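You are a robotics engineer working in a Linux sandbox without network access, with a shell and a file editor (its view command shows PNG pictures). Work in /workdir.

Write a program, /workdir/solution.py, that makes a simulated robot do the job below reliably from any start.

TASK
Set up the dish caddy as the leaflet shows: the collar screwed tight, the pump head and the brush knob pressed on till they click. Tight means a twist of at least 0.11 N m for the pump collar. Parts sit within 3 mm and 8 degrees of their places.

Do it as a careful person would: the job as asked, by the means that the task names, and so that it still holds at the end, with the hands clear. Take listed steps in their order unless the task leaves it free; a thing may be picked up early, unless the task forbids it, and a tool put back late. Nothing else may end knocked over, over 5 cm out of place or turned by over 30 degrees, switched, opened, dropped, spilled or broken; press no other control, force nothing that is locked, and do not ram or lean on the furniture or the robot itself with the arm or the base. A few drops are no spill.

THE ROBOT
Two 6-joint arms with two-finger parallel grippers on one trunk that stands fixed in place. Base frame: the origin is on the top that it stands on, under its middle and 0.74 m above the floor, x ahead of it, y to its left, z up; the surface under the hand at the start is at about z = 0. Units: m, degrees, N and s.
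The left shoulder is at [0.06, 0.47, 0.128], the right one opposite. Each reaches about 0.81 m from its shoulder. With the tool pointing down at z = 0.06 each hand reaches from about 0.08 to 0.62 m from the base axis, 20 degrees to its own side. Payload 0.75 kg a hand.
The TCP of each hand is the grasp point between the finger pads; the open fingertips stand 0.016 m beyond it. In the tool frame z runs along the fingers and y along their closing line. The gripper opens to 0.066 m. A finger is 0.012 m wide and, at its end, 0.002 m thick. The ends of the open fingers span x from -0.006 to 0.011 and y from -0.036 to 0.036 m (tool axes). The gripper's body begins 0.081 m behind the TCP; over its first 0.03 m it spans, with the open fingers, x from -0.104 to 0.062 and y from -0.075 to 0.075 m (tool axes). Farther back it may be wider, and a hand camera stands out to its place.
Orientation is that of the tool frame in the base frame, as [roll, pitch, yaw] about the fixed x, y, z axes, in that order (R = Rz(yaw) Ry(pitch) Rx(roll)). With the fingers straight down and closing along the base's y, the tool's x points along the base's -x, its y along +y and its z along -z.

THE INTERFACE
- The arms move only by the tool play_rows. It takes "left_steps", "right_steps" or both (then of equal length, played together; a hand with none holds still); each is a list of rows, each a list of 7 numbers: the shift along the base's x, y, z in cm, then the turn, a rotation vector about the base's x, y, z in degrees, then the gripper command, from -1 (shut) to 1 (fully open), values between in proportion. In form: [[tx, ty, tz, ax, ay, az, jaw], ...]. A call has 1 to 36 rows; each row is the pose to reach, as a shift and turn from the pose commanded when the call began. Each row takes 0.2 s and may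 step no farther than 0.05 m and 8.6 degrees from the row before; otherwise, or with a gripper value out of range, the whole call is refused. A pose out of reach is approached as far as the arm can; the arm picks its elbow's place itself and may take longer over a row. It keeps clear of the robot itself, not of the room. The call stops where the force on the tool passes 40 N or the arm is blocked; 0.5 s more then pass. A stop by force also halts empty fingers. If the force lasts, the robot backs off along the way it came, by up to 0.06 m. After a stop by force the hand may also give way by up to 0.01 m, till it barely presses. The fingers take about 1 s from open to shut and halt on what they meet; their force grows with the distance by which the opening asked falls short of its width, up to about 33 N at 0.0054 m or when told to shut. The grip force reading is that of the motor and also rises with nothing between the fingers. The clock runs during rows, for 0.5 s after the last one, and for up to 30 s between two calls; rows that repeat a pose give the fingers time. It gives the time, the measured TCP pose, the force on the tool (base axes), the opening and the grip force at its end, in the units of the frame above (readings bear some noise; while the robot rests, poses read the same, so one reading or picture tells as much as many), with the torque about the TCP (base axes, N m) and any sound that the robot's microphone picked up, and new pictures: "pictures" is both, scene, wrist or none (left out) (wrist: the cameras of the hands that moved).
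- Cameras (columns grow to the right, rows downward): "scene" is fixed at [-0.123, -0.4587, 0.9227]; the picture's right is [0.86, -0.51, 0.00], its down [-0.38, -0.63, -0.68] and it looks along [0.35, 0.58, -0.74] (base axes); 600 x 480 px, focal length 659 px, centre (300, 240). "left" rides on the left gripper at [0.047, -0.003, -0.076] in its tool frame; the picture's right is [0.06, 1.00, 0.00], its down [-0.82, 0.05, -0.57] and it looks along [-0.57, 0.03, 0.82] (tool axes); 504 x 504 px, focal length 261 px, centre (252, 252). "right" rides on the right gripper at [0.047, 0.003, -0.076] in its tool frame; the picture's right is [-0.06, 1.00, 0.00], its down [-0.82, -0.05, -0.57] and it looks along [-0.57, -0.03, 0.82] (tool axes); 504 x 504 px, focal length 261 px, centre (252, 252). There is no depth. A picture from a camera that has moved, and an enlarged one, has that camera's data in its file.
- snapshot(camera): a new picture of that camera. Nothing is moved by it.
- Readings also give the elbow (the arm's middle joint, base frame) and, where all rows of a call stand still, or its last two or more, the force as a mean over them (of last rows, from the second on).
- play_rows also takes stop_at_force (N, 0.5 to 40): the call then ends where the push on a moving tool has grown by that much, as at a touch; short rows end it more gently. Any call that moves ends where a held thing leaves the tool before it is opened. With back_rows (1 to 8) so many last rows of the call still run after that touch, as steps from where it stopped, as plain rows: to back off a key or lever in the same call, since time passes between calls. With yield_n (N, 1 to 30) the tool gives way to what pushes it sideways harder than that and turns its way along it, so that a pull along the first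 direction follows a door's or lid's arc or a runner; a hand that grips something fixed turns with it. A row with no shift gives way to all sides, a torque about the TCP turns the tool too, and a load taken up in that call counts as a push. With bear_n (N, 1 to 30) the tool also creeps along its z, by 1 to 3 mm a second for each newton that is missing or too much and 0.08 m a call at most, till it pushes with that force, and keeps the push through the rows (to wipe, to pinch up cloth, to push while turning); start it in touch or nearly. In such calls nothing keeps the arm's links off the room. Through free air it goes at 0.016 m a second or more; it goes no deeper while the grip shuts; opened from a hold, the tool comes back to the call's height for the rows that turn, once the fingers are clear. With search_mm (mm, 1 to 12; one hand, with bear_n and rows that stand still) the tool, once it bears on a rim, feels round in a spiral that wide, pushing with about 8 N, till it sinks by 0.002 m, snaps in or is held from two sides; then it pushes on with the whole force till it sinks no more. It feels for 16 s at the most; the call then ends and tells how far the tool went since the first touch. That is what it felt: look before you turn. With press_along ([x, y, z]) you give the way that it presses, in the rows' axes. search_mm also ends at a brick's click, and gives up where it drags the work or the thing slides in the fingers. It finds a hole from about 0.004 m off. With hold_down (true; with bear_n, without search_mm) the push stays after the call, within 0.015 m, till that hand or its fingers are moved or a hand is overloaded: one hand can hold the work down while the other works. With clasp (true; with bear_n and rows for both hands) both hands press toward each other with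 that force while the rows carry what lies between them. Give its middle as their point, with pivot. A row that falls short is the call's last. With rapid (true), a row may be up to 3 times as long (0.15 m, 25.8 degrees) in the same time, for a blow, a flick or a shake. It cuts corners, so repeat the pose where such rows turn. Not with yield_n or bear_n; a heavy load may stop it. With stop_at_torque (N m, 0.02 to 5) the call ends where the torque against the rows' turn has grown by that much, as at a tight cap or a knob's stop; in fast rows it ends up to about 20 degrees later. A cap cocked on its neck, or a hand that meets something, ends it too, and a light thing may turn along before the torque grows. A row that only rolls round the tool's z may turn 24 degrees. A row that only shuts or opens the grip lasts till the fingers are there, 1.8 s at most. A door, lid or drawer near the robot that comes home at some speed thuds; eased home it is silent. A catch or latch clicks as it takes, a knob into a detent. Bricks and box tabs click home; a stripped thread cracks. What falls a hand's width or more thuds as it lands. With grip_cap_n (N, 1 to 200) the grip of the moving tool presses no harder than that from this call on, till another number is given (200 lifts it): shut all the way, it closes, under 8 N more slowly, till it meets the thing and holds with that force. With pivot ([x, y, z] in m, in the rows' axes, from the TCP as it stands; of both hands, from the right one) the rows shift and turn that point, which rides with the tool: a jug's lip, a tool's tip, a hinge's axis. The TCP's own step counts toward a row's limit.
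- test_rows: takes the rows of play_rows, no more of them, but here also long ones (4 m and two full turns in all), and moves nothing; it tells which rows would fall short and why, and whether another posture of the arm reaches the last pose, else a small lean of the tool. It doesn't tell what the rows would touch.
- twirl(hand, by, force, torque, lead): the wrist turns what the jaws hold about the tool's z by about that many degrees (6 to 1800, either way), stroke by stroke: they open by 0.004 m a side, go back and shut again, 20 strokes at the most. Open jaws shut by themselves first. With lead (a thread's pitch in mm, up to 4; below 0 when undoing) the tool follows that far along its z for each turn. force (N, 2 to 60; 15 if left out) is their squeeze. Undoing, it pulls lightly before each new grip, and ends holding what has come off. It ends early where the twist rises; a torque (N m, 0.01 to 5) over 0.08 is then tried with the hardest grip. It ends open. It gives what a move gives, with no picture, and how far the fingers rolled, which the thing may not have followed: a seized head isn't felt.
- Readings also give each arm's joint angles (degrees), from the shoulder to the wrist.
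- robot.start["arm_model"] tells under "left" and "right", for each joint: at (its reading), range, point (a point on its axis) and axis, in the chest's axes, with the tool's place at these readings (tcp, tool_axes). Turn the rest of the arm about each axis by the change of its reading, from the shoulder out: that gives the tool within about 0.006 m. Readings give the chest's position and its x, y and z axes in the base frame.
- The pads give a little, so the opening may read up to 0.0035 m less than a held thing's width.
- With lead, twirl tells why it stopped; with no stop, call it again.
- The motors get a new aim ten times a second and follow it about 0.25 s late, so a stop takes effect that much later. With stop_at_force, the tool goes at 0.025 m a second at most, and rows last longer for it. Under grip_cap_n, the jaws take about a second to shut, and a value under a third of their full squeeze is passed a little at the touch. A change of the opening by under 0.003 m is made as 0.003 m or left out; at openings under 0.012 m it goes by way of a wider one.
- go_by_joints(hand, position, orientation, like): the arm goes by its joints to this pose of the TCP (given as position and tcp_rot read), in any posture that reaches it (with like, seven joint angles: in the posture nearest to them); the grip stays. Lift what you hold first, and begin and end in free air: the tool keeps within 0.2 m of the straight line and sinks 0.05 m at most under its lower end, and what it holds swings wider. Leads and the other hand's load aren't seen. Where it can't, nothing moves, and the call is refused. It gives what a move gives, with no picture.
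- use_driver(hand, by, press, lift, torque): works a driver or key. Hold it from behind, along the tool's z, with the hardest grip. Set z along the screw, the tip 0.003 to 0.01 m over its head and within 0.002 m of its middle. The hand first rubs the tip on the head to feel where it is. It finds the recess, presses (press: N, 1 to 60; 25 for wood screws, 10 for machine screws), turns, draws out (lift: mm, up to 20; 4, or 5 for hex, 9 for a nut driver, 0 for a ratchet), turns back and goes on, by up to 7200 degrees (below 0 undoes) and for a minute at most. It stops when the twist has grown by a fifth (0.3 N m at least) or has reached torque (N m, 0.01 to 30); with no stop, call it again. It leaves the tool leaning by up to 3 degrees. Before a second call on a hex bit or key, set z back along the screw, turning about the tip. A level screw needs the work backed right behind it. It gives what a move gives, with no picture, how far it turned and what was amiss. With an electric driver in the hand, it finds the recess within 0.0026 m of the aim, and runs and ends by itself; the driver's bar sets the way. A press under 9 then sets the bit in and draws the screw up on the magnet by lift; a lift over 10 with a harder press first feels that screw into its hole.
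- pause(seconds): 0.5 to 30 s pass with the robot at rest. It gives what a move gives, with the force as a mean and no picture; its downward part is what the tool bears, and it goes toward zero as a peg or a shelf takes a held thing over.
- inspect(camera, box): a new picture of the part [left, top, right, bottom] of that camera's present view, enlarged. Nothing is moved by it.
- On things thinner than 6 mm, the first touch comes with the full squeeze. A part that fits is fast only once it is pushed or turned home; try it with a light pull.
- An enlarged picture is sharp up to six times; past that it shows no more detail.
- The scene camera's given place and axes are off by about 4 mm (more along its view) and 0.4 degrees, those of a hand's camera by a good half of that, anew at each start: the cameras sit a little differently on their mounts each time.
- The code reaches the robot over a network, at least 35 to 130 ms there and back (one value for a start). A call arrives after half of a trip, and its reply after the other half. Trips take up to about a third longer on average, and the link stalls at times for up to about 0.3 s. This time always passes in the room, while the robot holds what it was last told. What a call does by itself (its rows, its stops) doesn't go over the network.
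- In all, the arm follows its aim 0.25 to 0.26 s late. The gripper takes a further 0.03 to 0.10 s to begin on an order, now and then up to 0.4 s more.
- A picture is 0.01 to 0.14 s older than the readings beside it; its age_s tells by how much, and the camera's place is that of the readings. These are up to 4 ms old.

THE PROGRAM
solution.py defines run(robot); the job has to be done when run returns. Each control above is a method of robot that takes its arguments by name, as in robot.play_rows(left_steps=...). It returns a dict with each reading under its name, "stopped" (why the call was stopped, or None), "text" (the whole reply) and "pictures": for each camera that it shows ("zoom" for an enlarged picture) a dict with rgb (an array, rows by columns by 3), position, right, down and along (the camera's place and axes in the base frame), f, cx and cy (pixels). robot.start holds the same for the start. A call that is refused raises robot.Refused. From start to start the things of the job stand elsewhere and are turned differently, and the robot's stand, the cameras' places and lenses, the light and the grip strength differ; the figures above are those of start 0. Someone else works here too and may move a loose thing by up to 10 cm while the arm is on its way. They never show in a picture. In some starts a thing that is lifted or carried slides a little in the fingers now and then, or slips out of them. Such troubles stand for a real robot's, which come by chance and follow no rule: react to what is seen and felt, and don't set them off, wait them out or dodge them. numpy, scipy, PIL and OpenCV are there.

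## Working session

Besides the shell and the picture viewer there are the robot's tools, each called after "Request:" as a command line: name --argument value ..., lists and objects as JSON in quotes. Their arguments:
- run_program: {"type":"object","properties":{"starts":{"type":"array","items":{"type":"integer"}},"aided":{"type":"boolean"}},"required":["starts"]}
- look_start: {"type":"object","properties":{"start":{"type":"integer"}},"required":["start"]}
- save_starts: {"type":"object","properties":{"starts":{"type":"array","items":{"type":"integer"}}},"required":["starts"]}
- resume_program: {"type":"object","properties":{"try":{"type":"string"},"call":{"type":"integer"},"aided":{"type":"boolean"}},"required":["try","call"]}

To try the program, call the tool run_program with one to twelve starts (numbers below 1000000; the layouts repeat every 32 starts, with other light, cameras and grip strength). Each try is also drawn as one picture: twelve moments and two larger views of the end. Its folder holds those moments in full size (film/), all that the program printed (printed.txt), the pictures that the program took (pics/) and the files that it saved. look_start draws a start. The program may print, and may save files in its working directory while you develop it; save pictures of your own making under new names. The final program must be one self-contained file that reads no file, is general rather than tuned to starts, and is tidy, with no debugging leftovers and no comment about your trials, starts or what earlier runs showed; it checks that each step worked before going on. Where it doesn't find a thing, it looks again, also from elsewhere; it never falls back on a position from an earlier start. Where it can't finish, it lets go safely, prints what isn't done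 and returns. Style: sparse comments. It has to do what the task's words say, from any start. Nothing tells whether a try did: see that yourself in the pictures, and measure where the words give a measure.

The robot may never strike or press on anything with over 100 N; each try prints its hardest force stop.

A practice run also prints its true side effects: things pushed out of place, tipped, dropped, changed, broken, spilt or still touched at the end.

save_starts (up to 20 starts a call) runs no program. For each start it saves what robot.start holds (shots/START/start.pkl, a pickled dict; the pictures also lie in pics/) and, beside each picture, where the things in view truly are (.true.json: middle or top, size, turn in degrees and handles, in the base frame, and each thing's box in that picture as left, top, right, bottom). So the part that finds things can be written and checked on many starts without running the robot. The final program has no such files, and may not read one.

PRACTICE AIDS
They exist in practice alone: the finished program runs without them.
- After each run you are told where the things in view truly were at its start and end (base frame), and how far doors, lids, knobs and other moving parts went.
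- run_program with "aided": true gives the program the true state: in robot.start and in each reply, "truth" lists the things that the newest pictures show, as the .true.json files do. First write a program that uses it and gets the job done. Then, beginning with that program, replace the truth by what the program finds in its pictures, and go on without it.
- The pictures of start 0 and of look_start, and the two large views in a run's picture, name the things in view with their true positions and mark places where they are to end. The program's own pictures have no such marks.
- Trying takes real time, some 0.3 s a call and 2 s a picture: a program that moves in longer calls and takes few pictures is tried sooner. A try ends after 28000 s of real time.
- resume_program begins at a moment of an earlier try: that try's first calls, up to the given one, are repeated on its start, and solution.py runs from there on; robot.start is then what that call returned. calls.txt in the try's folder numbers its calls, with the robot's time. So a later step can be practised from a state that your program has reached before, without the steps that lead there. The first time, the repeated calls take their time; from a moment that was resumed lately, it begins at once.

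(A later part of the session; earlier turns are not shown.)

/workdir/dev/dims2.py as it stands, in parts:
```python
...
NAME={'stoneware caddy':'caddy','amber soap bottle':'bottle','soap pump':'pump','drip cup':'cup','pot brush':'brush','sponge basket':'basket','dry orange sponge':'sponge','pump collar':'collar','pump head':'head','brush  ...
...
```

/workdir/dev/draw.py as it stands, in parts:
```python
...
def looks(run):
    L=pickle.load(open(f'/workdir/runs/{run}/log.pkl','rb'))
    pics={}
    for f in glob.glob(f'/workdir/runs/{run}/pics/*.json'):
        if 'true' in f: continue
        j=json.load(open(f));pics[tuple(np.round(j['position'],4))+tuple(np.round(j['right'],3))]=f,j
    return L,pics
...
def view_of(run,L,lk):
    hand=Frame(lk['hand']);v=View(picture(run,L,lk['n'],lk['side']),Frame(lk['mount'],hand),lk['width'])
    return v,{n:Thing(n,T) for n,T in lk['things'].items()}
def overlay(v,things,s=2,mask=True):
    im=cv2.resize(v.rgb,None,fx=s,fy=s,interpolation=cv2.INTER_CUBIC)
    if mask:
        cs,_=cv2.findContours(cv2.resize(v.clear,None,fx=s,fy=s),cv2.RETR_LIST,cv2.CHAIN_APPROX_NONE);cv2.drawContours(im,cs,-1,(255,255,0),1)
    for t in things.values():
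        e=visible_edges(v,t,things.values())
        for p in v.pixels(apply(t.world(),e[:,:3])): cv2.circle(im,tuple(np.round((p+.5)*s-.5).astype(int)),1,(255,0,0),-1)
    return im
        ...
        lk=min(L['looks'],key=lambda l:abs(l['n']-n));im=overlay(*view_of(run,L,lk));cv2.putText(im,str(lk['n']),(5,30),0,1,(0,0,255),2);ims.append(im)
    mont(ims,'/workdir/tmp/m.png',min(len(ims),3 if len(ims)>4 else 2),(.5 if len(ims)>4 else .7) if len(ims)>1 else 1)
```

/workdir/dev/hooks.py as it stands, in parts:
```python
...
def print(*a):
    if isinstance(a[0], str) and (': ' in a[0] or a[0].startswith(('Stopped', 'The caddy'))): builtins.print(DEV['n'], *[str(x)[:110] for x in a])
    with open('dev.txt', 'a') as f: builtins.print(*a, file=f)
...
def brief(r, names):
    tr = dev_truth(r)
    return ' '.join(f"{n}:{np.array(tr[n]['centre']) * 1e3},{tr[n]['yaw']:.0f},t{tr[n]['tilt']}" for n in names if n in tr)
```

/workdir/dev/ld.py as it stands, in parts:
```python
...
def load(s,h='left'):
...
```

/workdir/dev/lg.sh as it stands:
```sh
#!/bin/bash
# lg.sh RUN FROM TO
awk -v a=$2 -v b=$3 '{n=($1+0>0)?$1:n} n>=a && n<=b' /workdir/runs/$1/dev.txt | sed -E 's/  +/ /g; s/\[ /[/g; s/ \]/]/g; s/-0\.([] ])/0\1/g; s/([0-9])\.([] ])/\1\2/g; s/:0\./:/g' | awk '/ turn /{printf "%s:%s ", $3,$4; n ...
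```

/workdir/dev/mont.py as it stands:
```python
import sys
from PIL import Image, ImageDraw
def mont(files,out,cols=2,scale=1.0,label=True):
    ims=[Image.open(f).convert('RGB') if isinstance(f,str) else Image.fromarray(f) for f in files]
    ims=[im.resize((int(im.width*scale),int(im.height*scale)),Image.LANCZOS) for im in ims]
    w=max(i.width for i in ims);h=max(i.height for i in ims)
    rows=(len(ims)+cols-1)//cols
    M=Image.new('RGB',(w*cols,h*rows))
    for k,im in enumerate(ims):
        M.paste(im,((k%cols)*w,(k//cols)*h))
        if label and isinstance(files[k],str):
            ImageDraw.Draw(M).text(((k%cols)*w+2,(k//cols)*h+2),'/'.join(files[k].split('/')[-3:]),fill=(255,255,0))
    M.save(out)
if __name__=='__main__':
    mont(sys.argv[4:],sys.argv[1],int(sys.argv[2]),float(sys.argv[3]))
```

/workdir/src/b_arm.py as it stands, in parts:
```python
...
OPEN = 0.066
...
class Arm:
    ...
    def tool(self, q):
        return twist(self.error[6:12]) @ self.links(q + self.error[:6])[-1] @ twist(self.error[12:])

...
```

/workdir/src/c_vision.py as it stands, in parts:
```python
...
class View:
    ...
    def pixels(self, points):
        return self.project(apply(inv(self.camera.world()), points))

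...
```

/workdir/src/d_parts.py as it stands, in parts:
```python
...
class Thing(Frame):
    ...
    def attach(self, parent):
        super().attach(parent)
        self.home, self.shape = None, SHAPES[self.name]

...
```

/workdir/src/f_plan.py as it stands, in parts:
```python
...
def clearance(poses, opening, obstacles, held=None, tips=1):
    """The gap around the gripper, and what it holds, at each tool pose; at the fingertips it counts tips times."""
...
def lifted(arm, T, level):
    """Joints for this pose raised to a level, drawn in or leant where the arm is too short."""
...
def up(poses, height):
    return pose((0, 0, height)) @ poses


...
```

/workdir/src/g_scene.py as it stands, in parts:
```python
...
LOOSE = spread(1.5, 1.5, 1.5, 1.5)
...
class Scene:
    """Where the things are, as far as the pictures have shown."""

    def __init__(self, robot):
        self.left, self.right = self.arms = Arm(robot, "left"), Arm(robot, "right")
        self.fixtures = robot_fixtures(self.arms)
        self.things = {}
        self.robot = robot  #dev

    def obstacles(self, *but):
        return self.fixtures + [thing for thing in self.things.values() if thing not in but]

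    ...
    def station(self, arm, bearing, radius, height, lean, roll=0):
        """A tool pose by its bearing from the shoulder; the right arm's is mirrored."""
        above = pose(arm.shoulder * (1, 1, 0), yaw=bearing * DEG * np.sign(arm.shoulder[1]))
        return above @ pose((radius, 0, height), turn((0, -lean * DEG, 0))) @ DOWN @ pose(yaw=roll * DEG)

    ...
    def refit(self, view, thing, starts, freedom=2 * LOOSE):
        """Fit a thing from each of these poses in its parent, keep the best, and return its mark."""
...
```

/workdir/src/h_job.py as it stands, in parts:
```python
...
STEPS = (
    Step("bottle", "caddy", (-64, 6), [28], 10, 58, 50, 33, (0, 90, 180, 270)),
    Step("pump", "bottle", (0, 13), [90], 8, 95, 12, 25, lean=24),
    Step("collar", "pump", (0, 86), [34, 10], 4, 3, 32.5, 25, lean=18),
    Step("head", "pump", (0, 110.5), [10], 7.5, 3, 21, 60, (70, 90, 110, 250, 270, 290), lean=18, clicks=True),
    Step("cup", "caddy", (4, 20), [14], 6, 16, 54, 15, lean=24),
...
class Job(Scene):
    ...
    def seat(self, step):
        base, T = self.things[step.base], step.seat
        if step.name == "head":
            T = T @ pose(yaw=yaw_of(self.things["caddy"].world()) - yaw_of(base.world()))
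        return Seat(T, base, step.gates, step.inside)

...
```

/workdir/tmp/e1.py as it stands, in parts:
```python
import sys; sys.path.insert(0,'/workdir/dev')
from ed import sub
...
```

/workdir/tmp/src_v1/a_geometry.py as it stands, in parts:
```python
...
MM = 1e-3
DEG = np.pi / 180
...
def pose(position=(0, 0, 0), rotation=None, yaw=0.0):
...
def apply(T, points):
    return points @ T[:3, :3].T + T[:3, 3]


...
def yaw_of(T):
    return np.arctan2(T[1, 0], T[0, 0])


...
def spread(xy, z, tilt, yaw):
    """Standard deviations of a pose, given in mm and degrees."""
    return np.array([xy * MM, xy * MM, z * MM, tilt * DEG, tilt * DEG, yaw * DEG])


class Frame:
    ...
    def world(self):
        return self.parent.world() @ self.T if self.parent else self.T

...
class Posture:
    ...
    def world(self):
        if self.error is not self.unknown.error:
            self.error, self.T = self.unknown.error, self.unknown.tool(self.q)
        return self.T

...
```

Request:
run_program --starts '[108,128,101,102,103,104]' --aided true

```text
start 108: the program ran to its end; ended at 763 s after 417 calls; force stops 0; side effects: none; picture: runs/018_start108/film.png
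truly, at the start (base frame, m): stoneware caddy middle [0.339, 0.142, 0.017], turned 8.0 degrees; amber soap bottle middle [0.374, 0.302, 0.052], turned 114.0 degrees; soap pump middle [0.235, 0.376, 0.068], turned -100.0 degrees; drip cup middle [0.38, 0.411, 0.013], turned 60.0 degrees; pot brush middle [0.139, 0.194, 0.023], turned -112.0 degrees; sponge basket middle [0.316, 0.021, 0.023], turned 177.0 degrees; dry orange sponge middle [0.365, -0.078, 0.036], turned 108.0 degrees; pump collar middle [0.289, 0.25, 0.008], turned 105.0 degrees; pump head middle [0.139, 0.327, 0.009], turned -95.0 degrees; brush knob middle [0.172, -0.052, 0.014], turned 145.0 degrees; burr ring middle [0.355, -0.415, 0.012], turned -90.0 degrees; shaft bridge middle [0.275, -0.42, 0.008], turned -90.0 degrees; mill case middle [0.315, -0.29, 0.037], turned -90.0 degrees; mill crank middle [0.205, -0.427, 0.019], turned -90.0 degrees; coffee mill leaflet middle [0.564, -0.29, 0.133], turned -90.0 degrees; wooden pump holder middle [0.235, 0.376, 0.023], turned -100.0 degrees
truly, at the end (base frame, m): stoneware caddy middle [0.34, 0.141, 0.017], turned 8.0 degrees; amber soap bottle middle [0.277, 0.132, 0.058], turned 98.0 degrees; drip cup middle [0.344, 0.141, 0.033], turned 11.0 degrees; pot brush middle [0.343, 0.14, 0.046], turned -35.0 degrees; sponge basket middle [0.407, 0.151, 0.029], turned -172.0 degrees; dry orange sponge middle [0.408, 0.15, 0.045], turned -172.0 degrees; pump collar middle [0.277, 0.132, 0.106], turned 91.0 degrees; pump head middle [0.28, 0.12, 0.138], turned 10.0 degrees; brush knob middle [0.343, 0.14, 0.073], turned 117.0 degrees; burr ring middle [0.355, -0.415, 0.012], turned -90.0 degrees; shaft bridge middle [0.275, -0.42, 0.008], turned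 -90.0 degrees; wooden pump holder middle [0.235, 0.375, 0.023], turned -100.0 degrees; mill crank middle [0.205, -0.427, 0.019], turned -90.0 degrees; mill case middle [0.315, -0.29, 0.037], turned -90.0 degrees; coarse strainer middle [0.25, 0.67, 0.019], turned -90.0 degrees; coffee mill leaflet middle [0.564, -0.29, 0.133], turned -90.0 degrees
417 The caddy is set up.

start 128: the program ran to its end; ended at 713 s after 397 calls; force stops 0; side effects: none; picture: runs/018_start128/film.png
truly, at the start (base frame, m): stoneware caddy middle [0.341, 0.173, 0.017], turned -99.0 degrees; amber soap bottle middle [0.367, 0.381, 0.052], turned -152.0 degrees; soap pump middle [0.241, 0.318, 0.068], turned -87.0 degrees; drip cup middle [0.45, 0.041, 0.013], turned -90.0 degrees; pot brush middle [0.19, 0.078, 0.023], turned 93.0 degrees; sponge basket middle [0.204, -0.063, 0.023], turned -106.0 degrees; dry orange sponge middle [0.359, 0.012, 0.036], turned -25.0 degrees; pump collar middle [0.449, 0.34, 0.008], turned -163.0 degrees; pump head middle [0.229, 0.159, 0.009], turned -87.0 degrees; brush knob middle [0.462, -0.088, 0.014], turned 104.0 degrees; burr ring middle [0.405, -0.415, 0.012], turned -90.0 degrees; shaft bridge middle [0.325, -0.42, 0.008], turned -90.0 degrees; mill case middle [0.365, -0.29, 0.037], turned -90.0 degrees; coffee mill leaflet middle [0.614, -0.29, 0.133], turned -90.0 degrees; wooden pump holder middle [0.241, 0.318, 0.023], turned -87.0 degrees; burr shaft middle [0.415, -0.18, 0.052], turned -90.0 degrees
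truly, at the end (base frame, m): stoneware caddy middle [0.342, 0.172, 0.017], turned -99.0 degrees; amber soap bottle middle [0.353, 0.235, 0.058], turned 171.0 degrees; drip cup middle [0.341, 0.168, 0.033], turned 32.0 degrees; pot brush middle [0.341, 0.168, 0.046], turned 107.0 degrees; sponge basket middle [0.331, 0.105, 0.029], turned -99.0 degrees; dry orange sponge middle [0.332, 0.104, 0.045], turned 81.0 degrees; pump collar middle [0.353, 0.235, 0.106], turned -118.0 degrees; pump head middle [0.341, 0.237, 0.138], turned -98.0 degrees; brush knob middle [0.341, 0.168, 0.073], turned 180.0 degrees; mill crank middle [0.255, -0.427, 0.019], turned -90.0 degrees; shaft bridge middle [0.325, -0.42, 0.008], turned -90.0 degrees; burr ring middle [0.405, -0.415, 0.012], turned -90.0 degrees; mill case middle [0.365, -0.29, 0.037], turned -90.0 degrees; wooden pump holder middle [0.242, 0.318, 0.023], turned -87.0 degrees; grounds drawer middle [0.245, -0.292, 0.018], turned 0.0 degrees; coarse strainer middle [0.3, 0.67, 0.019], turned -90.0 degrees
397 The caddy is set up.

start 101: the program ran to its end; ended at 743 s after 431 calls; force stops 0; side effects: none; picture: runs/018_start101/film.png
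truly, at the start (base frame, m): stoneware caddy middle [0.275, 0.252, 0.017], turned -89.0 degrees; amber soap bottle middle [0.195, 0.083, 0.052], turned -136.0 degrees; soap pump middle [0.331, 0.405, 0.068], turned -124.0 degrees; drip cup middle [0.154, 0.28, 0.013], turned -129.0 degrees; pot brush middle [0.288, -0.066, 0.023], turned 90.0 degrees; sponge basket middle [0.407, 0.125, 0.023], turned -164.0 degrees; dry orange sponge middle [0.305, 0.094, 0.036], turned 68.0 degrees; pump collar middle [0.415, 0.253, 0.008], turned 44.0 degrees; pump head middle [0.188, -0.001, 0.009], turned -118.0 degrees; brush knob middle [0.096, 0.174, 0.014], turned 21.0 degrees; burr ring middle [0.355, -0.365, 0.012], turned -90.0 degrees; shaft bridge middle [0.275, -0.37, 0.008], turned -90.0 degrees; mill crank middle [0.205, -0.377, 0.019], turned -90.0 degrees; mill case middle [0.315, -0.24, 0.037], turned -90.0 degrees; coffee mill leaflet middle [0.564, -0.24, 0.133], turned -90.0 degrees; wooden pump holder middle [0.331, 0.405, 0.023], turned -124.0 degrees
truly, at the end (base frame, m): stoneware caddy middle [0.275, 0.251, 0.017], turned -90.0 degrees; amber soap bottle middle [0.275, 0.315, 0.058], turned -180.0 degrees; drip cup middle [0.276, 0.247, 0.033], turned -64.0 degrees; pot brush middle [0.277, 0.247, 0.046], turned -72.0 degrees; sponge basket middle [0.276, 0.183, 0.029], turned -89.0 degrees; dry orange sponge middle [0.277, 0.184, 0.045], turned 91.0 degrees; pump collar middle [0.275, 0.315, 0.106], turned 178.0 degrees; pump head middle [0.262, 0.314, 0.138], turned -88.0 degrees; brush knob middle [0.277, 0.247, 0.073], turned 62.0 degrees; wooden pump holder middle [0.332, 0.405, 0.023], turned -124.0 degrees; burr ring middle [0.355,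 -0.365, 0.012], turned -90.0 degrees; shaft bridge middle [0.275, -0.37, 0.008], turned -90.0 degrees; mill crank middle [0.205, -0.377, 0.019], turned -90.0 degrees; mill case middle [0.315, -0.24, 0.037], turned -90.0 degrees; coffee mill leaflet middle [0.564, -0.24, 0.133], turned -90.0 degrees; grounds drawer middle [0.195, -0.242, 0.018], turned 0.0 degrees
324 brush: it doesn't sit right
431 The caddy is set up.

start 102: the program ran to its end; ended at 704 s after 393 calls; force stops 0; side effects: none; picture: runs/018_start102/film.png
truly, at the start (base frame, m): stoneware caddy middle [0.344, 0.183, 0.017], turned 13.0 degrees; amber soap bottle middle [0.395, 0.358, 0.052], turned 58.0 degrees; soap pump middle [0.264, 0.359, 0.068], turned -98.0 degrees; drip cup middle [0.084, 0.235, 0.013], turned 69.0 degrees; pot brush middle [0.19, 0.185, 0.023], turned 117.0 degrees; sponge basket middle [0.317, 0.021, 0.023], turned -74.0 degrees; dry orange sponge middle [0.291, -0.093, 0.036], turned -179.0 degrees; pump collar middle [0.156, 0.058, 0.008], turned 179.0 degrees; pump head middle [0.412, 0.053, 0.009], turned 93.0 degrees; brush knob middle [0.09, 0.002, 0.014], turned 108.0 degrees; bean hopper middle [0.215, -0.165, 0.017], turned -90.0 degrees; burr shaft middle [0.365, -0.18, 0.052], turned -90.0 degrees; knurled grind nut middle [0.3, -0.17, 0.005], turned -90.0 degrees; wooden pump holder middle [0.264, 0.359, 0.023], turned -98.0 degrees; dish caddy leaflet middle [0.564, 0.16, 0.133], turned -90.0 degrees; mill case middle [0.315, -0.29, 0.037], turned -90.0 degrees
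truly, at the end (base frame, m): stoneware caddy middle [0.345, 0.182, 0.017], turned 13.0 degrees; amber soap bottle middle [0.283, 0.168, 0.058], turned 13.0 degrees; soap pump middle [0.283, 0.168, 0.079], turned -122.0 degrees; drip cup middle [0.349, 0.182, 0.033], turned 142.0 degrees; pot brush middle [0.351, 0.181, 0.046], turned -79.0 degrees; sponge basket middle [0.411, 0.197, 0.029], turned -167.0 degrees; dry orange sponge middle [0.41, 0.196, 0.045], turned -168.0 degrees; pump collar middle [0.283, 0.168, 0.106], turned -173.0 degrees; pump head middle [0.286, 0.156, 0.139], turned 14.0 degrees; brush knob middle [0.351, 0.181, 0.073], turned 126.0 degrees; burr ring middle [0.355, -0.415, 0.012], turned -90.0 degrees; shaft bridge middle [0.275, -0.42, 0.008], turned -90.0 degrees; wooden pump holder middle [0.263, 0.359, 0.023], turned -97.0 degrees; mill case middle [0.315, -0.29, 0.037], turned -90.0 degrees; coffee mill leaflet middle [0.564, -0.29, 0.133], turned -90.0 degrees; grounds drawer middle [0.195, -0.292, 0.018], turned 0.0 degrees
318 basket: stopped in row 6 (left hand): the held thing left the tool; the commanded pose is now the measured one
393 The caddy is set up.

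start 103: the program ran to its end; ended at 3 s after 1 calls; force stops 0; side effects: none; picture: runs/018_start103/film.png
truly, at the start (base frame, m): stoneware caddy middle [0.384, 0.202, 0.017], turned 160.0 degrees; amber soap bottle middle [0.445, 0.36, 0.052], turned -91.0 degrees; soap pump middle [0.296, 0.37, 0.068], turned -100.0 degrees; drip cup middle [0.181, 0.243, 0.013], turned -102.0 degrees; pot brush middle [0.342, 0.05, 0.023], turned -149.0 degrees; sponge basket middle [0.371, -0.057, 0.023], turned -99.0 degrees; dry orange sponge middle [0.114, 0.144, 0.036], turned 101.0 degrees; pump collar middle [0.211, 0.363, 0.008], turned 90.0 degrees; pump head middle [0.137, 0.34, 0.009], turned -87.0 degrees; brush knob middle [0.413, 0.07, 0.014], turned 149.0 degrees; bean hopper middle [0.265, -0.115, 0.017], turned -90.0 degrees; knurled grind nut middle [0.35, -0.12, 0.005], turned -90.0 degrees; burr shaft middle [0.415, -0.13, 0.052], turned -90.0 degrees; mill case middle [0.365, -0.24, 0.037], turned -90.0 degrees; grounds drawer middle [0.245, -0.242, 0.018], turned 0.0 degrees; wooden pump holder middle [0.296, 0.37, 0.023], turned -100.0 degrees
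truly, at the end (base frame, m): stoneware caddy middle [0.384, 0.202, 0.017], turned 160.0 degrees; amber soap bottle middle [0.445, 0.36, 0.052], turned -91.0 degrees; soap pump middle [0.296, 0.37, 0.068], turned -100.0 degrees; drip cup middle [0.181, 0.243, 0.013], turned -102.0 degrees; pot brush middle [0.342, 0.05, 0.023], turned -149.0 degrees; sponge basket middle [0.371, -0.057, 0.023], turned -99.0 degrees; dry orange sponge middle [0.114, 0.144, 0.036], turned 101.0 degrees; pump collar middle [0.211, 0.363, 0.008], turned 90.0 degrees; pump head middle [0.137, 0.34, 0.009], turned -87.0 degrees; brush knob middle [0.413, 0.07, 0.014], turned 149.0 degrees; bean hopper middle [0.265, -0.115, 0.017], turned -90.0 degrees; knurled grind nut middle [0.35, -0.12, 0.005], turned -90.0 degrees; burr shaft middle [0.415, -0.13, 0.052], turned -90.0 degrees; wooden pump holder middle [0.296, 0.37, 0.023], turned -100.0 degrees; mill case middle [0.365, -0.24, 0.037], turned -90.0 degrees; grounds drawer middle [0.245, -0.242, 0.018], turned 0.0 degrees
0 Stopped: no clear way
1 Not done: bottle, pump, collar, head, cup, brush, knob, basket, sponge

start 104: the program ran to its end; ended at 703 s after 396 calls; force stops 0; side effects: none; picture: runs/018_start104/film.png
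truly, at the start (base frame, m): stoneware caddy middle [0.305, 0.207, 0.017], turned -124.0 degrees; amber soap bottle middle [0.385, 0.461, 0.052], turned -125.0 degrees; soap pump middle [0.269, 0.353, 0.068], turned -88.0 degrees; drip cup middle [0.364, -0.093, 0.013], turned 29.0 degrees; pot brush middle [0.097, 0.346, 0.023], turned -120.0 degrees; sponge basket middle [0.282, 0.037, 0.023], turned -123.0 degrees; dry orange sponge middle [0.39, 0.0, 0.036], turned -162.0 degrees; pump collar middle [0.107, 0.137, 0.008], turned 145.0 degrees; pump head middle [0.109, 0.245, 0.009], turned 67.0 degrees; brush knob middle [0.266, -0.063, 0.014], turned 104.0 degrees; burr ring middle [0.355, -0.415, 0.012], turned -90.0 degrees; shaft bridge middle [0.275, -0.42, 0.008], turned -90.0 degrees; wooden pump holder middle [0.269, 0.353, 0.023], turned -88.0 degrees; mill case middle [0.315, -0.29, 0.037], turned -90.0 degrees; mill crank middle [0.205, -0.427, 0.019], turned -90.0 degrees; coffee mill leaflet middle [0.564, -0.29, 0.133], turned -90.0 degrees
truly, at the end (base frame, m): stoneware caddy middle [0.306, 0.206, 0.017], turned -124.0 degrees; amber soap bottle middle [0.343, 0.259, 0.058], turned -124.0 degrees; drip cup middle [0.305, 0.202, 0.033], turned -10.0 degrees; pot brush middle [0.307, 0.202, 0.046], turned -134.0 degrees; sponge basket middle [0.269, 0.15, 0.029], turned -125.0 degrees; dry orange sponge middle [0.269, 0.149, 0.045], turned -125.0 degrees; pump collar middle [0.343, 0.259, 0.106], turned -167.0 degrees; pump head middle [0.332, 0.267, 0.138], turned -123.0 degrees; brush knob middle [0.307, 0.202, 0.073], turned -139.0 degrees; burr ring middle [0.355, -0.415, 0.012], turned -90.0 degrees; shaft bridge middle [0.275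, -0.42, 0.008], turned -90.0 degrees; wooden pump holder middle [0.27, 0.353, 0.023], turned -88.0 degrees; mill crank middle [0.205, -0.427, 0.019], turned -90.0 degrees; mill case middle [0.315, -0.29, 0.037], turned -90.0 degrees; coarse strainer middle [0.25, 0.67, 0.019], turned -90.0 degrees; coffee mill leaflet middle [0.564, -0.29, 0.133], turned -90.0 degrees
396 The caddy is set up.
```

```bash
cd /workdir; cp -r src tmp/src_v2; cd dev; python3 - <<'EOF'
import pickle,numpy as np,sys,glob
sys.path.insert(0,'/workdir/src')
np.set_printoptions(precision=3,suppress=True,linewidth=200)
L=pickle.load(open('/workdir/runs/018_start103/log.pkl','rb'));s=L['calls'][0][2]
for k in s:
    if 'position' in k or 'rot' in k or 'joint' in k: print(k,s[k])
P=[]
for i in range(32):
    s=pickle.load(open(f'/workdir/shots/{i}/start.pkl','rb'));P.append(np.r_[s['left_position'],s['right_position']])
P=np.array(P);print(P.min(0),P.max(0))
EOF
cd ..; bash dev/lg.sh 018_start102 300 345; bash dev/lg.sh 018_start101 295 345
```

```text
left_position [0.2732, 0.4034, 0.3496]
left_tcp_rot [179.9, -0.3, 180.0]
left_joint angles [17.3, -20.7, 0.0, 87.2, 0.0, 113.9, 17.3]
right_position [0.2901, 0.0066, 0.2161]
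right_tcp_rot [-179.0, -0.5, -179.9]
right_joint angles [64.2, 50.2, 0.0, 11.6, 0.0, 119.3, 64.1]
chest position [0.0001, -0.0001, 0.128]
[ 0.263  0.289  0.222  0.29  -0.471  0.204] [0.416 0.484 0.352 0.396 0.005 0.22 ]
300 look caddy:75 cup:88 brush:44 knob:92 bottle:72 collar:48 [0 0 0.1 0.1 0 0] held err [0 -0.4 0.2] tilt 0.9/1
300 slide 93 [0 0 0 0 0 0]
300 rests at 0.9 0.7
301 press 4.0 [0.3 -0.3 0.9] [-8.5 9.4 4.3]
302 press 6.0 [0.3 -0.5 0.8] [-6.8 5.5 7.2]
303 press 8.0 [1.1 -1.1 0.2] [3.4 -2.6 17.6]
304 SOUND heard snap
304 press 10.0 [0.7 -1 -0.6] [1.4 0.7 16.9]
306 opened 65.9 aside 1.8
308 look caddy:87 cup:82 head:47 brush:47 knob:79 bottle:68 collar:58 [0 0 0 0.1 0 0] 
308 sits? knob 75 [0.3 -0.9 3.3 -0.1 0.1 0.5]
308 plan basket [0.9 270 270 0]
310 look caddy:87 sponge:79 basket:80 [0 0 0.2 0 0 0] 
315 gripped 37.4 13.6
316 look sponge:95 basket:74 [0 0 0 0 0 0] 
316 in hand [0 0.5 1.7 0 0.1 0.1]
318 STOPPED stopped in row 6 (left hand): the held thing left the tool; the commanded pose is now the measured one
basket: stopped in row 6 (left hand): the held thing left the tool; the commanded pose is now the measured one
322 plan basket [0.9 270 270 0]
324 look caddy:90 sponge:76 basket:33 [0 -0.3 -0.3 0.1 0 0] 
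324 found basket 62 [320.6 24.3]
324 look caddy:90 sponge:79 basket:72 [0.1 -0.1 0.1 0 -0.1 0] 
333 gripped 37.4 12.5
334 look sponge:94 basket:56 [0 0.1 0.1 0 0 0] 
334 in hand [0.2 0.4 -0.6 -0.1 -0.2 0]
338 look caddy:70 cup:65 brush:52 knob:74 basket:54 [-0.1 -0.1 0.2 -0.1 0 0] held err [0.4 -1.9 -0.3] tilt 2.5/2
338 slide 57 [0 0 -0.3 0 0.8 0]
343 look caddy:75 cup:70 brush:61 knob:67 basket:57 [0 -0.1 0.2 -0.1 0 0] held err [0.3 -1.3 -0.6] tilt 1.0/3
343 offer 32.0 [-2.5 -0.3 -0.6]
299 gripped 42.6 18.7
300 look sponge:89 brush:80 [-0.1 0 0.7 0 0.1 0] 
300 in hand [0.3 -1.1 1.5 -0.2 -0.2 -0.3]
304 look caddy:86 sponge:71 cup:80 collar:32 brush:69 bottle:74 basket:55 [0.1 0 0.4 0 0 0] held err [-0.7 -0.3 -0.4] tilt 1.6/1
304 slide 71 [0 0 0 0 0 0.1]
309 look caddy:83 sponge:74 cup:77 collar:37 brush:70 bottle:73 basket:56 [0.1 0 0.4 0 0 0] held err [-0.1 0.3 -0.4] tilt 0.2/0
309 offer 27.0 [0 -0.3 0.6]
310 down 22.0 [-0.8 0.7 -0.2] [1.6 -0.2 5.8]
311 down 19.0 [-1.1 1 -0.9] [1.1 -2.3 4.5]
312 down 9.0 [-1.4 0.9 -0.5] [0.8 -0.5 4.4]
313 down 0.0 [-1.7 1 -0.2] [1.7 -1.3 8]
314 down -3.0 [-0.3 0.3 2.6] [-4.3 3.2 11.2]
315 look caddy:81 sponge:79 cup:67 brush:73 bottle:73 basket:57 [-0.3 0 0.2 -0.1 0.3 0] held err [-0.5 -0.4 0.1] tilt 0.2/0
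315 slide 71 [0.1 0.1 -0.1 -0.2 0 -0.6]
315 rests at -0.4 0.2
317 opened 66.1 aside -0.1
319 look caddy:87 sponge:72 cup:71 collar:30 holder:43 brush:71 bottle:78 basket:60 [0 0.1 0.3 0.1 0 0] 
319 sits? brush 51 [0.2 -1.2 6.4 -2.5 -0.5 0.1]
321 look caddy:88 sponge:96 cup:69 collar:70 holder:67 head:67 brush:51 bottle:55 [0 0.1 0.1 0 -0.1 0] 
321 sits? brush 52 [0.2 0.7 3.6 -1.7 0.2 0]
324 look caddy:80 cup:63 collar:47 head:30 brush:63 bottle:77 [0 -0.1 -0.1 -0.2 -0.1 0] 
324 sits? brush 47 [-0.4 0.2 4.4 -0.2 -1.3 -0.3]
brush: it doesn't sit right
327 plan brush [1.7 120 240 -12]
329 look caddy:88 sponge:75 cup:73 collar:35 holder:47 brush:58 bottle:77 basket:60 [0 0.1 0.1 0 -0.1 0] 
336 gripped 42.3 18.9
337 look caddy:80 sponge:96 cup:78 brush:77 bottle:72 basket:44 [0 0.1 0 -0.1 0.1 0] held err [-0.1 -0.1 0.4] tilt 0.3/0
337 in hand [-0.1 0.9 -3.4 1.1 -0.3 0]
340 look caddy:82 sponge:73 cup:74 collar:26 holder:52 brush:73 bottle:75 basket:58 [0 -0.1 0.4 0 -0.1 0] held err [0 -0.2 -0.6] tilt 0.9/0
340 slide 68 [0 0 -0.1 0.1 0.2 -0.1]
342 look caddy:77 sponge:76 cup:75 collar:26 brush:67 bottle:73 basket:53 [0.1 0 0.2 0 -0.2 0] held err [-0.4 0.7 -0.4] tilt 0.5/1
342 offer 27.0 [-0.3 0.8 -0.4]
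343 down 22.0 [-0.5 0.2 -0.6] [-0.3 -0.7 4.3]
344 down 19.0 [0 -0.7 -0.1] [-1.6 2.7 3.2]
345 down 9.0 [-0.8 0.1 -0.6] [0.7 -1 3.9]
```

```bash
cd /workdir && cat > dev/final.py <<'EOF'
"""final.py RUN...: true end state from the aided log (mm, deg), relative to the caddy"""
import sys,pickle,glob,numpy as np
sys.path.insert(0,'/workdir/dev')
from dims2 import NAME
W=dict(bottle=(-64,0,58),collar=(-64,0,106),head=(-64,-12.3,138.3),cup=(4,0,33),brush=(4,0,46),knob=(4,0,73),basket=(68,0,29),sponge=(68,0,45))
for pat in sys.argv[1:]:
  for d in sorted(glob.glob(f'/workdir/runs/{pat}*')):
    try: L=pickle.load(open(d+'/log.pkl','rb'))
    except Exception: continue
    tr={}
    for _,_,r in L['calls']:
        if r.get('pictures'):
            for t in r.get('truth',[]):
                if t['name'] in NAME: tr[NAME[t['name']]]=t
    c=tr['caddy'];a=np.radians(c['yaw']);R=np.array([[np.cos(a),np.sin(a),0],[-np.sin(a),np.cos(a),0],[0,0,1]]);o=''
    for n,w in W.items():
        e=R@(np.subtract(tr[n]['centre'],(*c['centre'][:2],0))*1e3)-w
        o+=f" {n[:4]}({e[0]:.1f},{e[1]:.1f},{e[2]:.1f})"+(f"t{tr[n]['tilt']}" if tr[n]['tilt']>1 else '')
        if n in('head','sponge'): o+=f"y{(tr[n]['yaw']-c['yaw']+90)%180-90:.0f}"
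    print(d.split('/')[-1],o)
EOF
python3 dev/final.py 018; grep -h "sits?" runs/018_*/dev.txt | awk '{printf "%s %s %s | ", $3,$4,$0~/\[/?substr($0,index($0,"[")):""; if(NR%3==0)print ""}' | sed -E 's/  +/ /g' | cut -c1-170; python3 - <<'EOF'
import sys,pickle;sys.path.insert(0,'/workdir/src')
from h_job import *
np.set_printoptions(precision=3,suppress=True,linewidth=200)
class R: start=pickle.load(open('/workdir/runs/018_start103/log.pkl','rb'))['calls'][0][2]
j=Job(R);a=j.right;print(a.q/DEG)
T=j.station(a,0,.27,.3,0)
for level in (.27,.29,.31):
    r,f=lifted(a,a.tool(a.q),level),lifted(a,T,level);print(r is not None and r/DEG,f/DEG)
    if r is not None:
        poses=np.array([a.tool(r+(f-r)*s) for s in np.linspace(0,1,12)]);print(clearance(poses,OPEN,j.obstacles()),poses[0,:3,3])
EOF
```

```text
018_start101  bott(0.0,0.0,0.0) coll(0.0,0.0,0.0) head(1.0,-0.7,-0.3)y2 cup(0.0,1.0,0.0) brus(0.0,2.0,0.0) knob(0.0,2.0,0.0) bask(0.0,1.0,0.0) spon(-1.0,2.0,0.0)y1
018_start102  bott(0.4,0.3,0.0) coll(0.4,0.3,0.0) head(0.7,0.2,0.7)y1 cup(-0.1,-0.9,0.0) brus(1.6,-2.3,0.0) knob(1.6,-2.3,0.0) bask(-0.3,-0.2,0.0) spon(-1.5,-1.0,0.0)y-1
018_start103  bott(60.7,-169.3,-6.0) coll(281.6,-92.1,-98.0) head(343.3,-32.9,-129.3)y-67 cup(200.8,30.9,-20.0) brus(-16.5,157.2,-23.0) knob(-76.4,114.1,-59.0) bask(-144.4,247.8,-6.0) spon(165.9,146.8,-9.0)y-59
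018_start104  bott(-0.6,1.0,0.0) coll(-0.6,1.0,0.0) head(-1.1,-0.3,-0.3)y1 cup(-0.1,1.4,0.0) brus(-1.2,3.1,0.0) knob(-1.2,3.1,0.0) bask(-0.9,0.6,0.0) spon(-0.1,1.2,0.0)y-1
018_start108  bott(0.4,-0.1,0.0) coll(0.4,-0.1,0.0) head(1.7,-0.1,-0.3)y2 cup(-0.0,-0.6,0.0) brus(-1.2,-1.4,0.0) knob(-1.2,-1.4,0.0) bask(-0.3,0.6,0.0) spon(0.6,-0.6,0.0)y0
018_start128  bott(0.1,1.0,0.0) coll(0.1,1.0,0.0) head(-0.0,1.1,-0.3)t2y1 cup(0.1,-0.4,0.0) brus(0.1,-0.4,0.0) knob(0.1,-0.4,0.0) bask(-0.1,-0.4,0.0) spon(0.7,0.8,0.0)y0
bottle 70 [-0.3 0.1 -0.7 0.3 0.2 -0.5] | pump 80 [-0.6 0. 2.2 -0.1 -0.4 -0. ] | collar 69 [-0.4 -0.5 -0.6 -0.3 -0.2 -0.1] | 
collar 66 [ 0.4 0.3 0.3 0.5 -0.2 0.1] | head 60 [-0.1 -0.8 0. 0.6 0.4 0.7] | cup 81 [ 0.2 0.3 0.2 -0.3 0.2 0.1] | 
brush 51 [ 0.2 -1.2 6.4 -2.5 -0.5 0.1] | brush 52 [ 0.2 0.7 3.6 -1.7 0.2 -0. ] | brush 47 [-0.4 0.2 4.4 -0.2 -1.3 -0.3] | 
brush 68 [ 1.1 0.1 1.2 0.1 -0.4 -0. ] | knob 74 [ 0.3 0.1 2.8 -0.1 0.5 0. ] | basket 84 [-0.3 -0. 0.3 0.4 0.1 0.3] | 
sponge 74 [ 0.6 -0.2 0.5 0.3 0.3 -0.1] | bottle 73 [ 0.8 -0.9 -0.3 0.2 0. 0.2] | pump 66 [ 0.5 0.4 1.4 -0.2 -0.6 -0. ] | 
collar 83 [ 0.2 -0.4 0.1 -0.2 -1.2 -0.1] | collar 79 [ 0.2 -0.1 0.5 0.8 -0.7 -0. ] | head 58 [-0. 0.9 2.5 0.2 -0.1 1.1] | 
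head 70 [-0.4 0.8 1.4 0.8 0.8 0.1] | cup 82 [ 0.1 -0.7 0.1 -0.5 -0.4 1.6] | brush 55 [-0.6 0.4 2.6 0.5 1.1 -0.2] | 
knob 75 [ 0.3 -0.9 3.3 -0.1 0.1 0.5] | basket 86 [-0.4 -0.4 0.2 0.6 -0.3 -0.2] | sponge 80 [-0.6 -0.2 0.2 -0.3 0.1 0.1] | 
bottle 69 [ 0.1 0.1 0.1 0.2 0.2 -0.2] | pump 75 [-0.1 0.2 2.9 -0.1 -0.9 0. ] | collar 68 [ 0.3 -0.3 -0.2 -0.7 -1. 0. ] | 
collar 69 [ 0.3 -0. 0.3 0.2 -1. -0.2] | head 61 [-0.2 -0.8 0.3 -0.9 0.1 -0.1] | cup 77 [-0.3 -0.6 0.3 -0.7 -0.3 -1.3] | 
brush 77 [-0.2 -0.1 0.1 0. 0.5 -0.1] | knob 81 [-0.9 -0.5 0. -0.1 0.7 -0.1] | basket 79 [-0.4 -0.5 0.1 0.6 0.9 -0.1] | 
sponge 70 [ 1.1 0.8 0.8 0.6 -1.5 -0.2] | bottle 69 [-1. 0.4 0.2 0.6 0.8 0.1] | pump 75 [-0.4 0.1 1.8 -0.2 -0.4 -0. ] | 
collar 78 [ 0.1 -0.2 0.2 -0.2 -0.7 0. ] | collar 77 [ 0.3 -0.2 0.1 0. -0.5 0. ] | head 64 [-0.1 0.9 1.2 1.3 -0.5 2. ] | 
cup 81 [ 0.6 -0.5 0. 0.8 -0.1 0.2] | brush 66 [-1. 0.4 3.2 -0.5 1.7 0.1] | knob 81 [-0. -0.1 0.5 -0.3 0.5 -0.1] | 
basket 90 [ 0.3 -0.4 0.1 -0.4 0.2 -0.2] | sponge 69 [-1.8 -0.7 0.7 -0.8 0.7 0.3] | bottle 80 [ 0.4 -0.1 0.2 0. 0. -0.2] | 
pump 84 [ 0.1 0.2 2. -0.4 -0.4 0. ] | collar 77 [ 0.1 -0.4 -0.2 -0.5 -0. 0.1] | collar 83 [ 0. -0. 0.6 0.2 -0.9 -0. ] | 
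head 65 [-0.4 -0.5 1. 0.3 1.3 0.3] | cup 82 [-0.5 0.2 0.1 0.3 0.5 -1.5] | brush 67 [ 0.1 -0. 3.2 -1.1 -0.7 0.6] | 
knob 82 [ 0.5 -0. 2.4 -0.2 -0.5 -0.4] | basket 84 [-0.7 0.1 0.4 0.5 1.2 0. ] | sponge 55 [ 2. 1.1 10.8 1.4 -1.3 -0. ] | 
sponge 86 [ 0.8 0.6 0.4 -0.1 0.6 -0.2] | 
[  64.238      nan      nan  179.299  178.882 -116.567]
False [  0.    -15.518  92.636   0.    102.882   0.   ]
False [  0.    -15.23   91.092   0.    104.137   0.   ]
False [  0.    -14.165  86.118   0.    108.047   0.   ]
```

```bash
cd /workdir && cat > dev/sits.py <<'EOF'
import sys,re;sys.path.insert(0,'/workdir/dev')
from draw import *
from h_job import *
S={s.name:s for s in STEPS};res={}
for d in sorted(glob.glob('/workdir/runs/018*')):
    run=d.split('/')[-1];L=pickle.load(open(d+'/log.pkl','rb'))
    for l in open(d+'/dev.txt'):
        if 'sits?' not in l: continue
        n,_,name=l.split()[:3];lk=[k for k in L['looks'] if k['n']==int(n)][0]
        v,things=view_of(run,L,lk);sc=Scene.__new__(Scene);sc.things=things;t=things[name];W=t.T
        base=things[S[name].base];t.attach(base);home=S[name].seat@pose(yaw=yaw_of(t.T));home[2,3]=t.T[2,3] if name=='collar' else home[2,3]
        play=spread(2,.3,.5,2) if name in('brush','sponge') else spread(.5,.3,.7,1.5);o=[]
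        for dz in (0,-.005):
            h=up(home,dz);t.T=h
            m1=sc.refit(v,t,[up(h,z) for z in (.005,.01,.016,.028)],LOOSE);t.T=h
            m0=sc.refit(v,t,[h],play);o+=[f'{m0*100:.0f}/{m1*100:.0f}']
            if dz==0 and name in('brush','sponge'):
                tr=lk['truth'];b=S[name].base
                if b in tr: o+=[str(np.round((t.world()[:2,3]-base.world()[:2,3])/MM,1))+str(np.round(np.subtract(tr[name]['centre'],tr[b]['centre'])[:2]/MM))]
        res.setdefault(name,[]).append(' '.join(o))
for k,v in res.items(): print(k,' | '.join(v))
EOF
python3 dev/sits.py
```

```text
bottle 70/70 45/72 | 70/70 36/75 | 69/55 39/67 | 68/68 42/71 | 80/80 46/81
pump 67/76 51/76 | 61/61 47/58 | 62/75 52/70 | 67/74 50/72 | 74/82 63/81
collar 67/67 42/68 | 66/66 41/68 | 81/80 47/82 | 74/77 47/77 | 68/65 42/68 | 65/66 42/69 | 77/72 45/78 | 76/75 56/77 | 77/75 47/77 | 81/82 48/84
head 59/27 26/61 | 48/57 20/57 | 63/71 46/68 | 60/60 37/62 | 63/65 41/63 | 60/63 37/65
cup 80/56 43/80 | 81/80 44/82 | 76/76 27/78 | 82/82 41/84 | 82/82 49/83
brush 46/52 [ 0.6 -1.3][ 1. -2.] 29/47 | 53/52 [ 0.8 -1.6][ 1. -2.] 58/57 | 42/41 [ 0.8 -1.2][ 1. -2.] 23/40 | 73/51 [-0.6 -0.2][-1.  0.] 54/68 | 78/51 [-0.1  0.1][0. 0.] 56/55 | 81/65 [-0.  -0.1][1. 0.] 53/79 | 80/53 [0.1 0.5][0. 1.] 50/66 | 76/67 [-0.4  0.2][0. 0.] 46/66
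knob 55/74 39/71 | 85/74 52/76 | 79/50 20/78 | 79/79 32/84 | 69/81 51/81
basket 84/80 30/85 | 87/79 47/82 | 80/80 37/78 | 90/71 45/90 | 85/76 50/85
sponge 81/64 [0.5 0.6][1. 1.] 51/80 | 80/51 [-0.7 -0.3][-1. -1.] 33/82 | 62/44 [-0.  -0.2][ 0. -1.] 38/69 | 76/62 [1.5 0.6][ 1. -1.] 48/70 | 71/56 [ 0.6 -1.2][ 1. -1.] 45/61 | 83/84 [ 0.6 -1.4][ 1. -1.] 56/86
```

```bash
cd /workdir && cat > dev/crop.py <<'EOF'
"""crop.py RUN name n...: overlay cropped round a thing"""
import sys;sys.path.insert(0,'/workdir/dev')
from draw import *
run,name=sys.argv[1:3];L=pickle.load(open(f'/workdir/runs/{run}/log.pkl','rb'));ims=[]
for n in map(int,sys.argv[3:]):
    lk=min(L['looks'],key=lambda l:abs(l['n']-n));v,th=view_of(run,L,lk);t=th[name]
    p=v.pixels(apply(t.world(),t.shape.skin));c=(p.min(0)+p.max(0))/2;h=int(np.ptp(p,axis=0).max()*.65)+5
    im=cv2.getRectSubPix(overlay(v,th,4),(8*h,8*h),tuple(map(float,c*4)));im=cv2.resize(im,(480,480),interpolation=cv2.INTER_AREA)
    cv2.putText(im,str(lk['n']),(5,30),0,1,(0,0,255),2);ims.append(im)
mont(ims,'/workdir/tmp/m.png',min(len(ims),3),1)
EOF
python3 dev/crop.py 018_start101 brush 300 321 329
```

```text
(no output)
```

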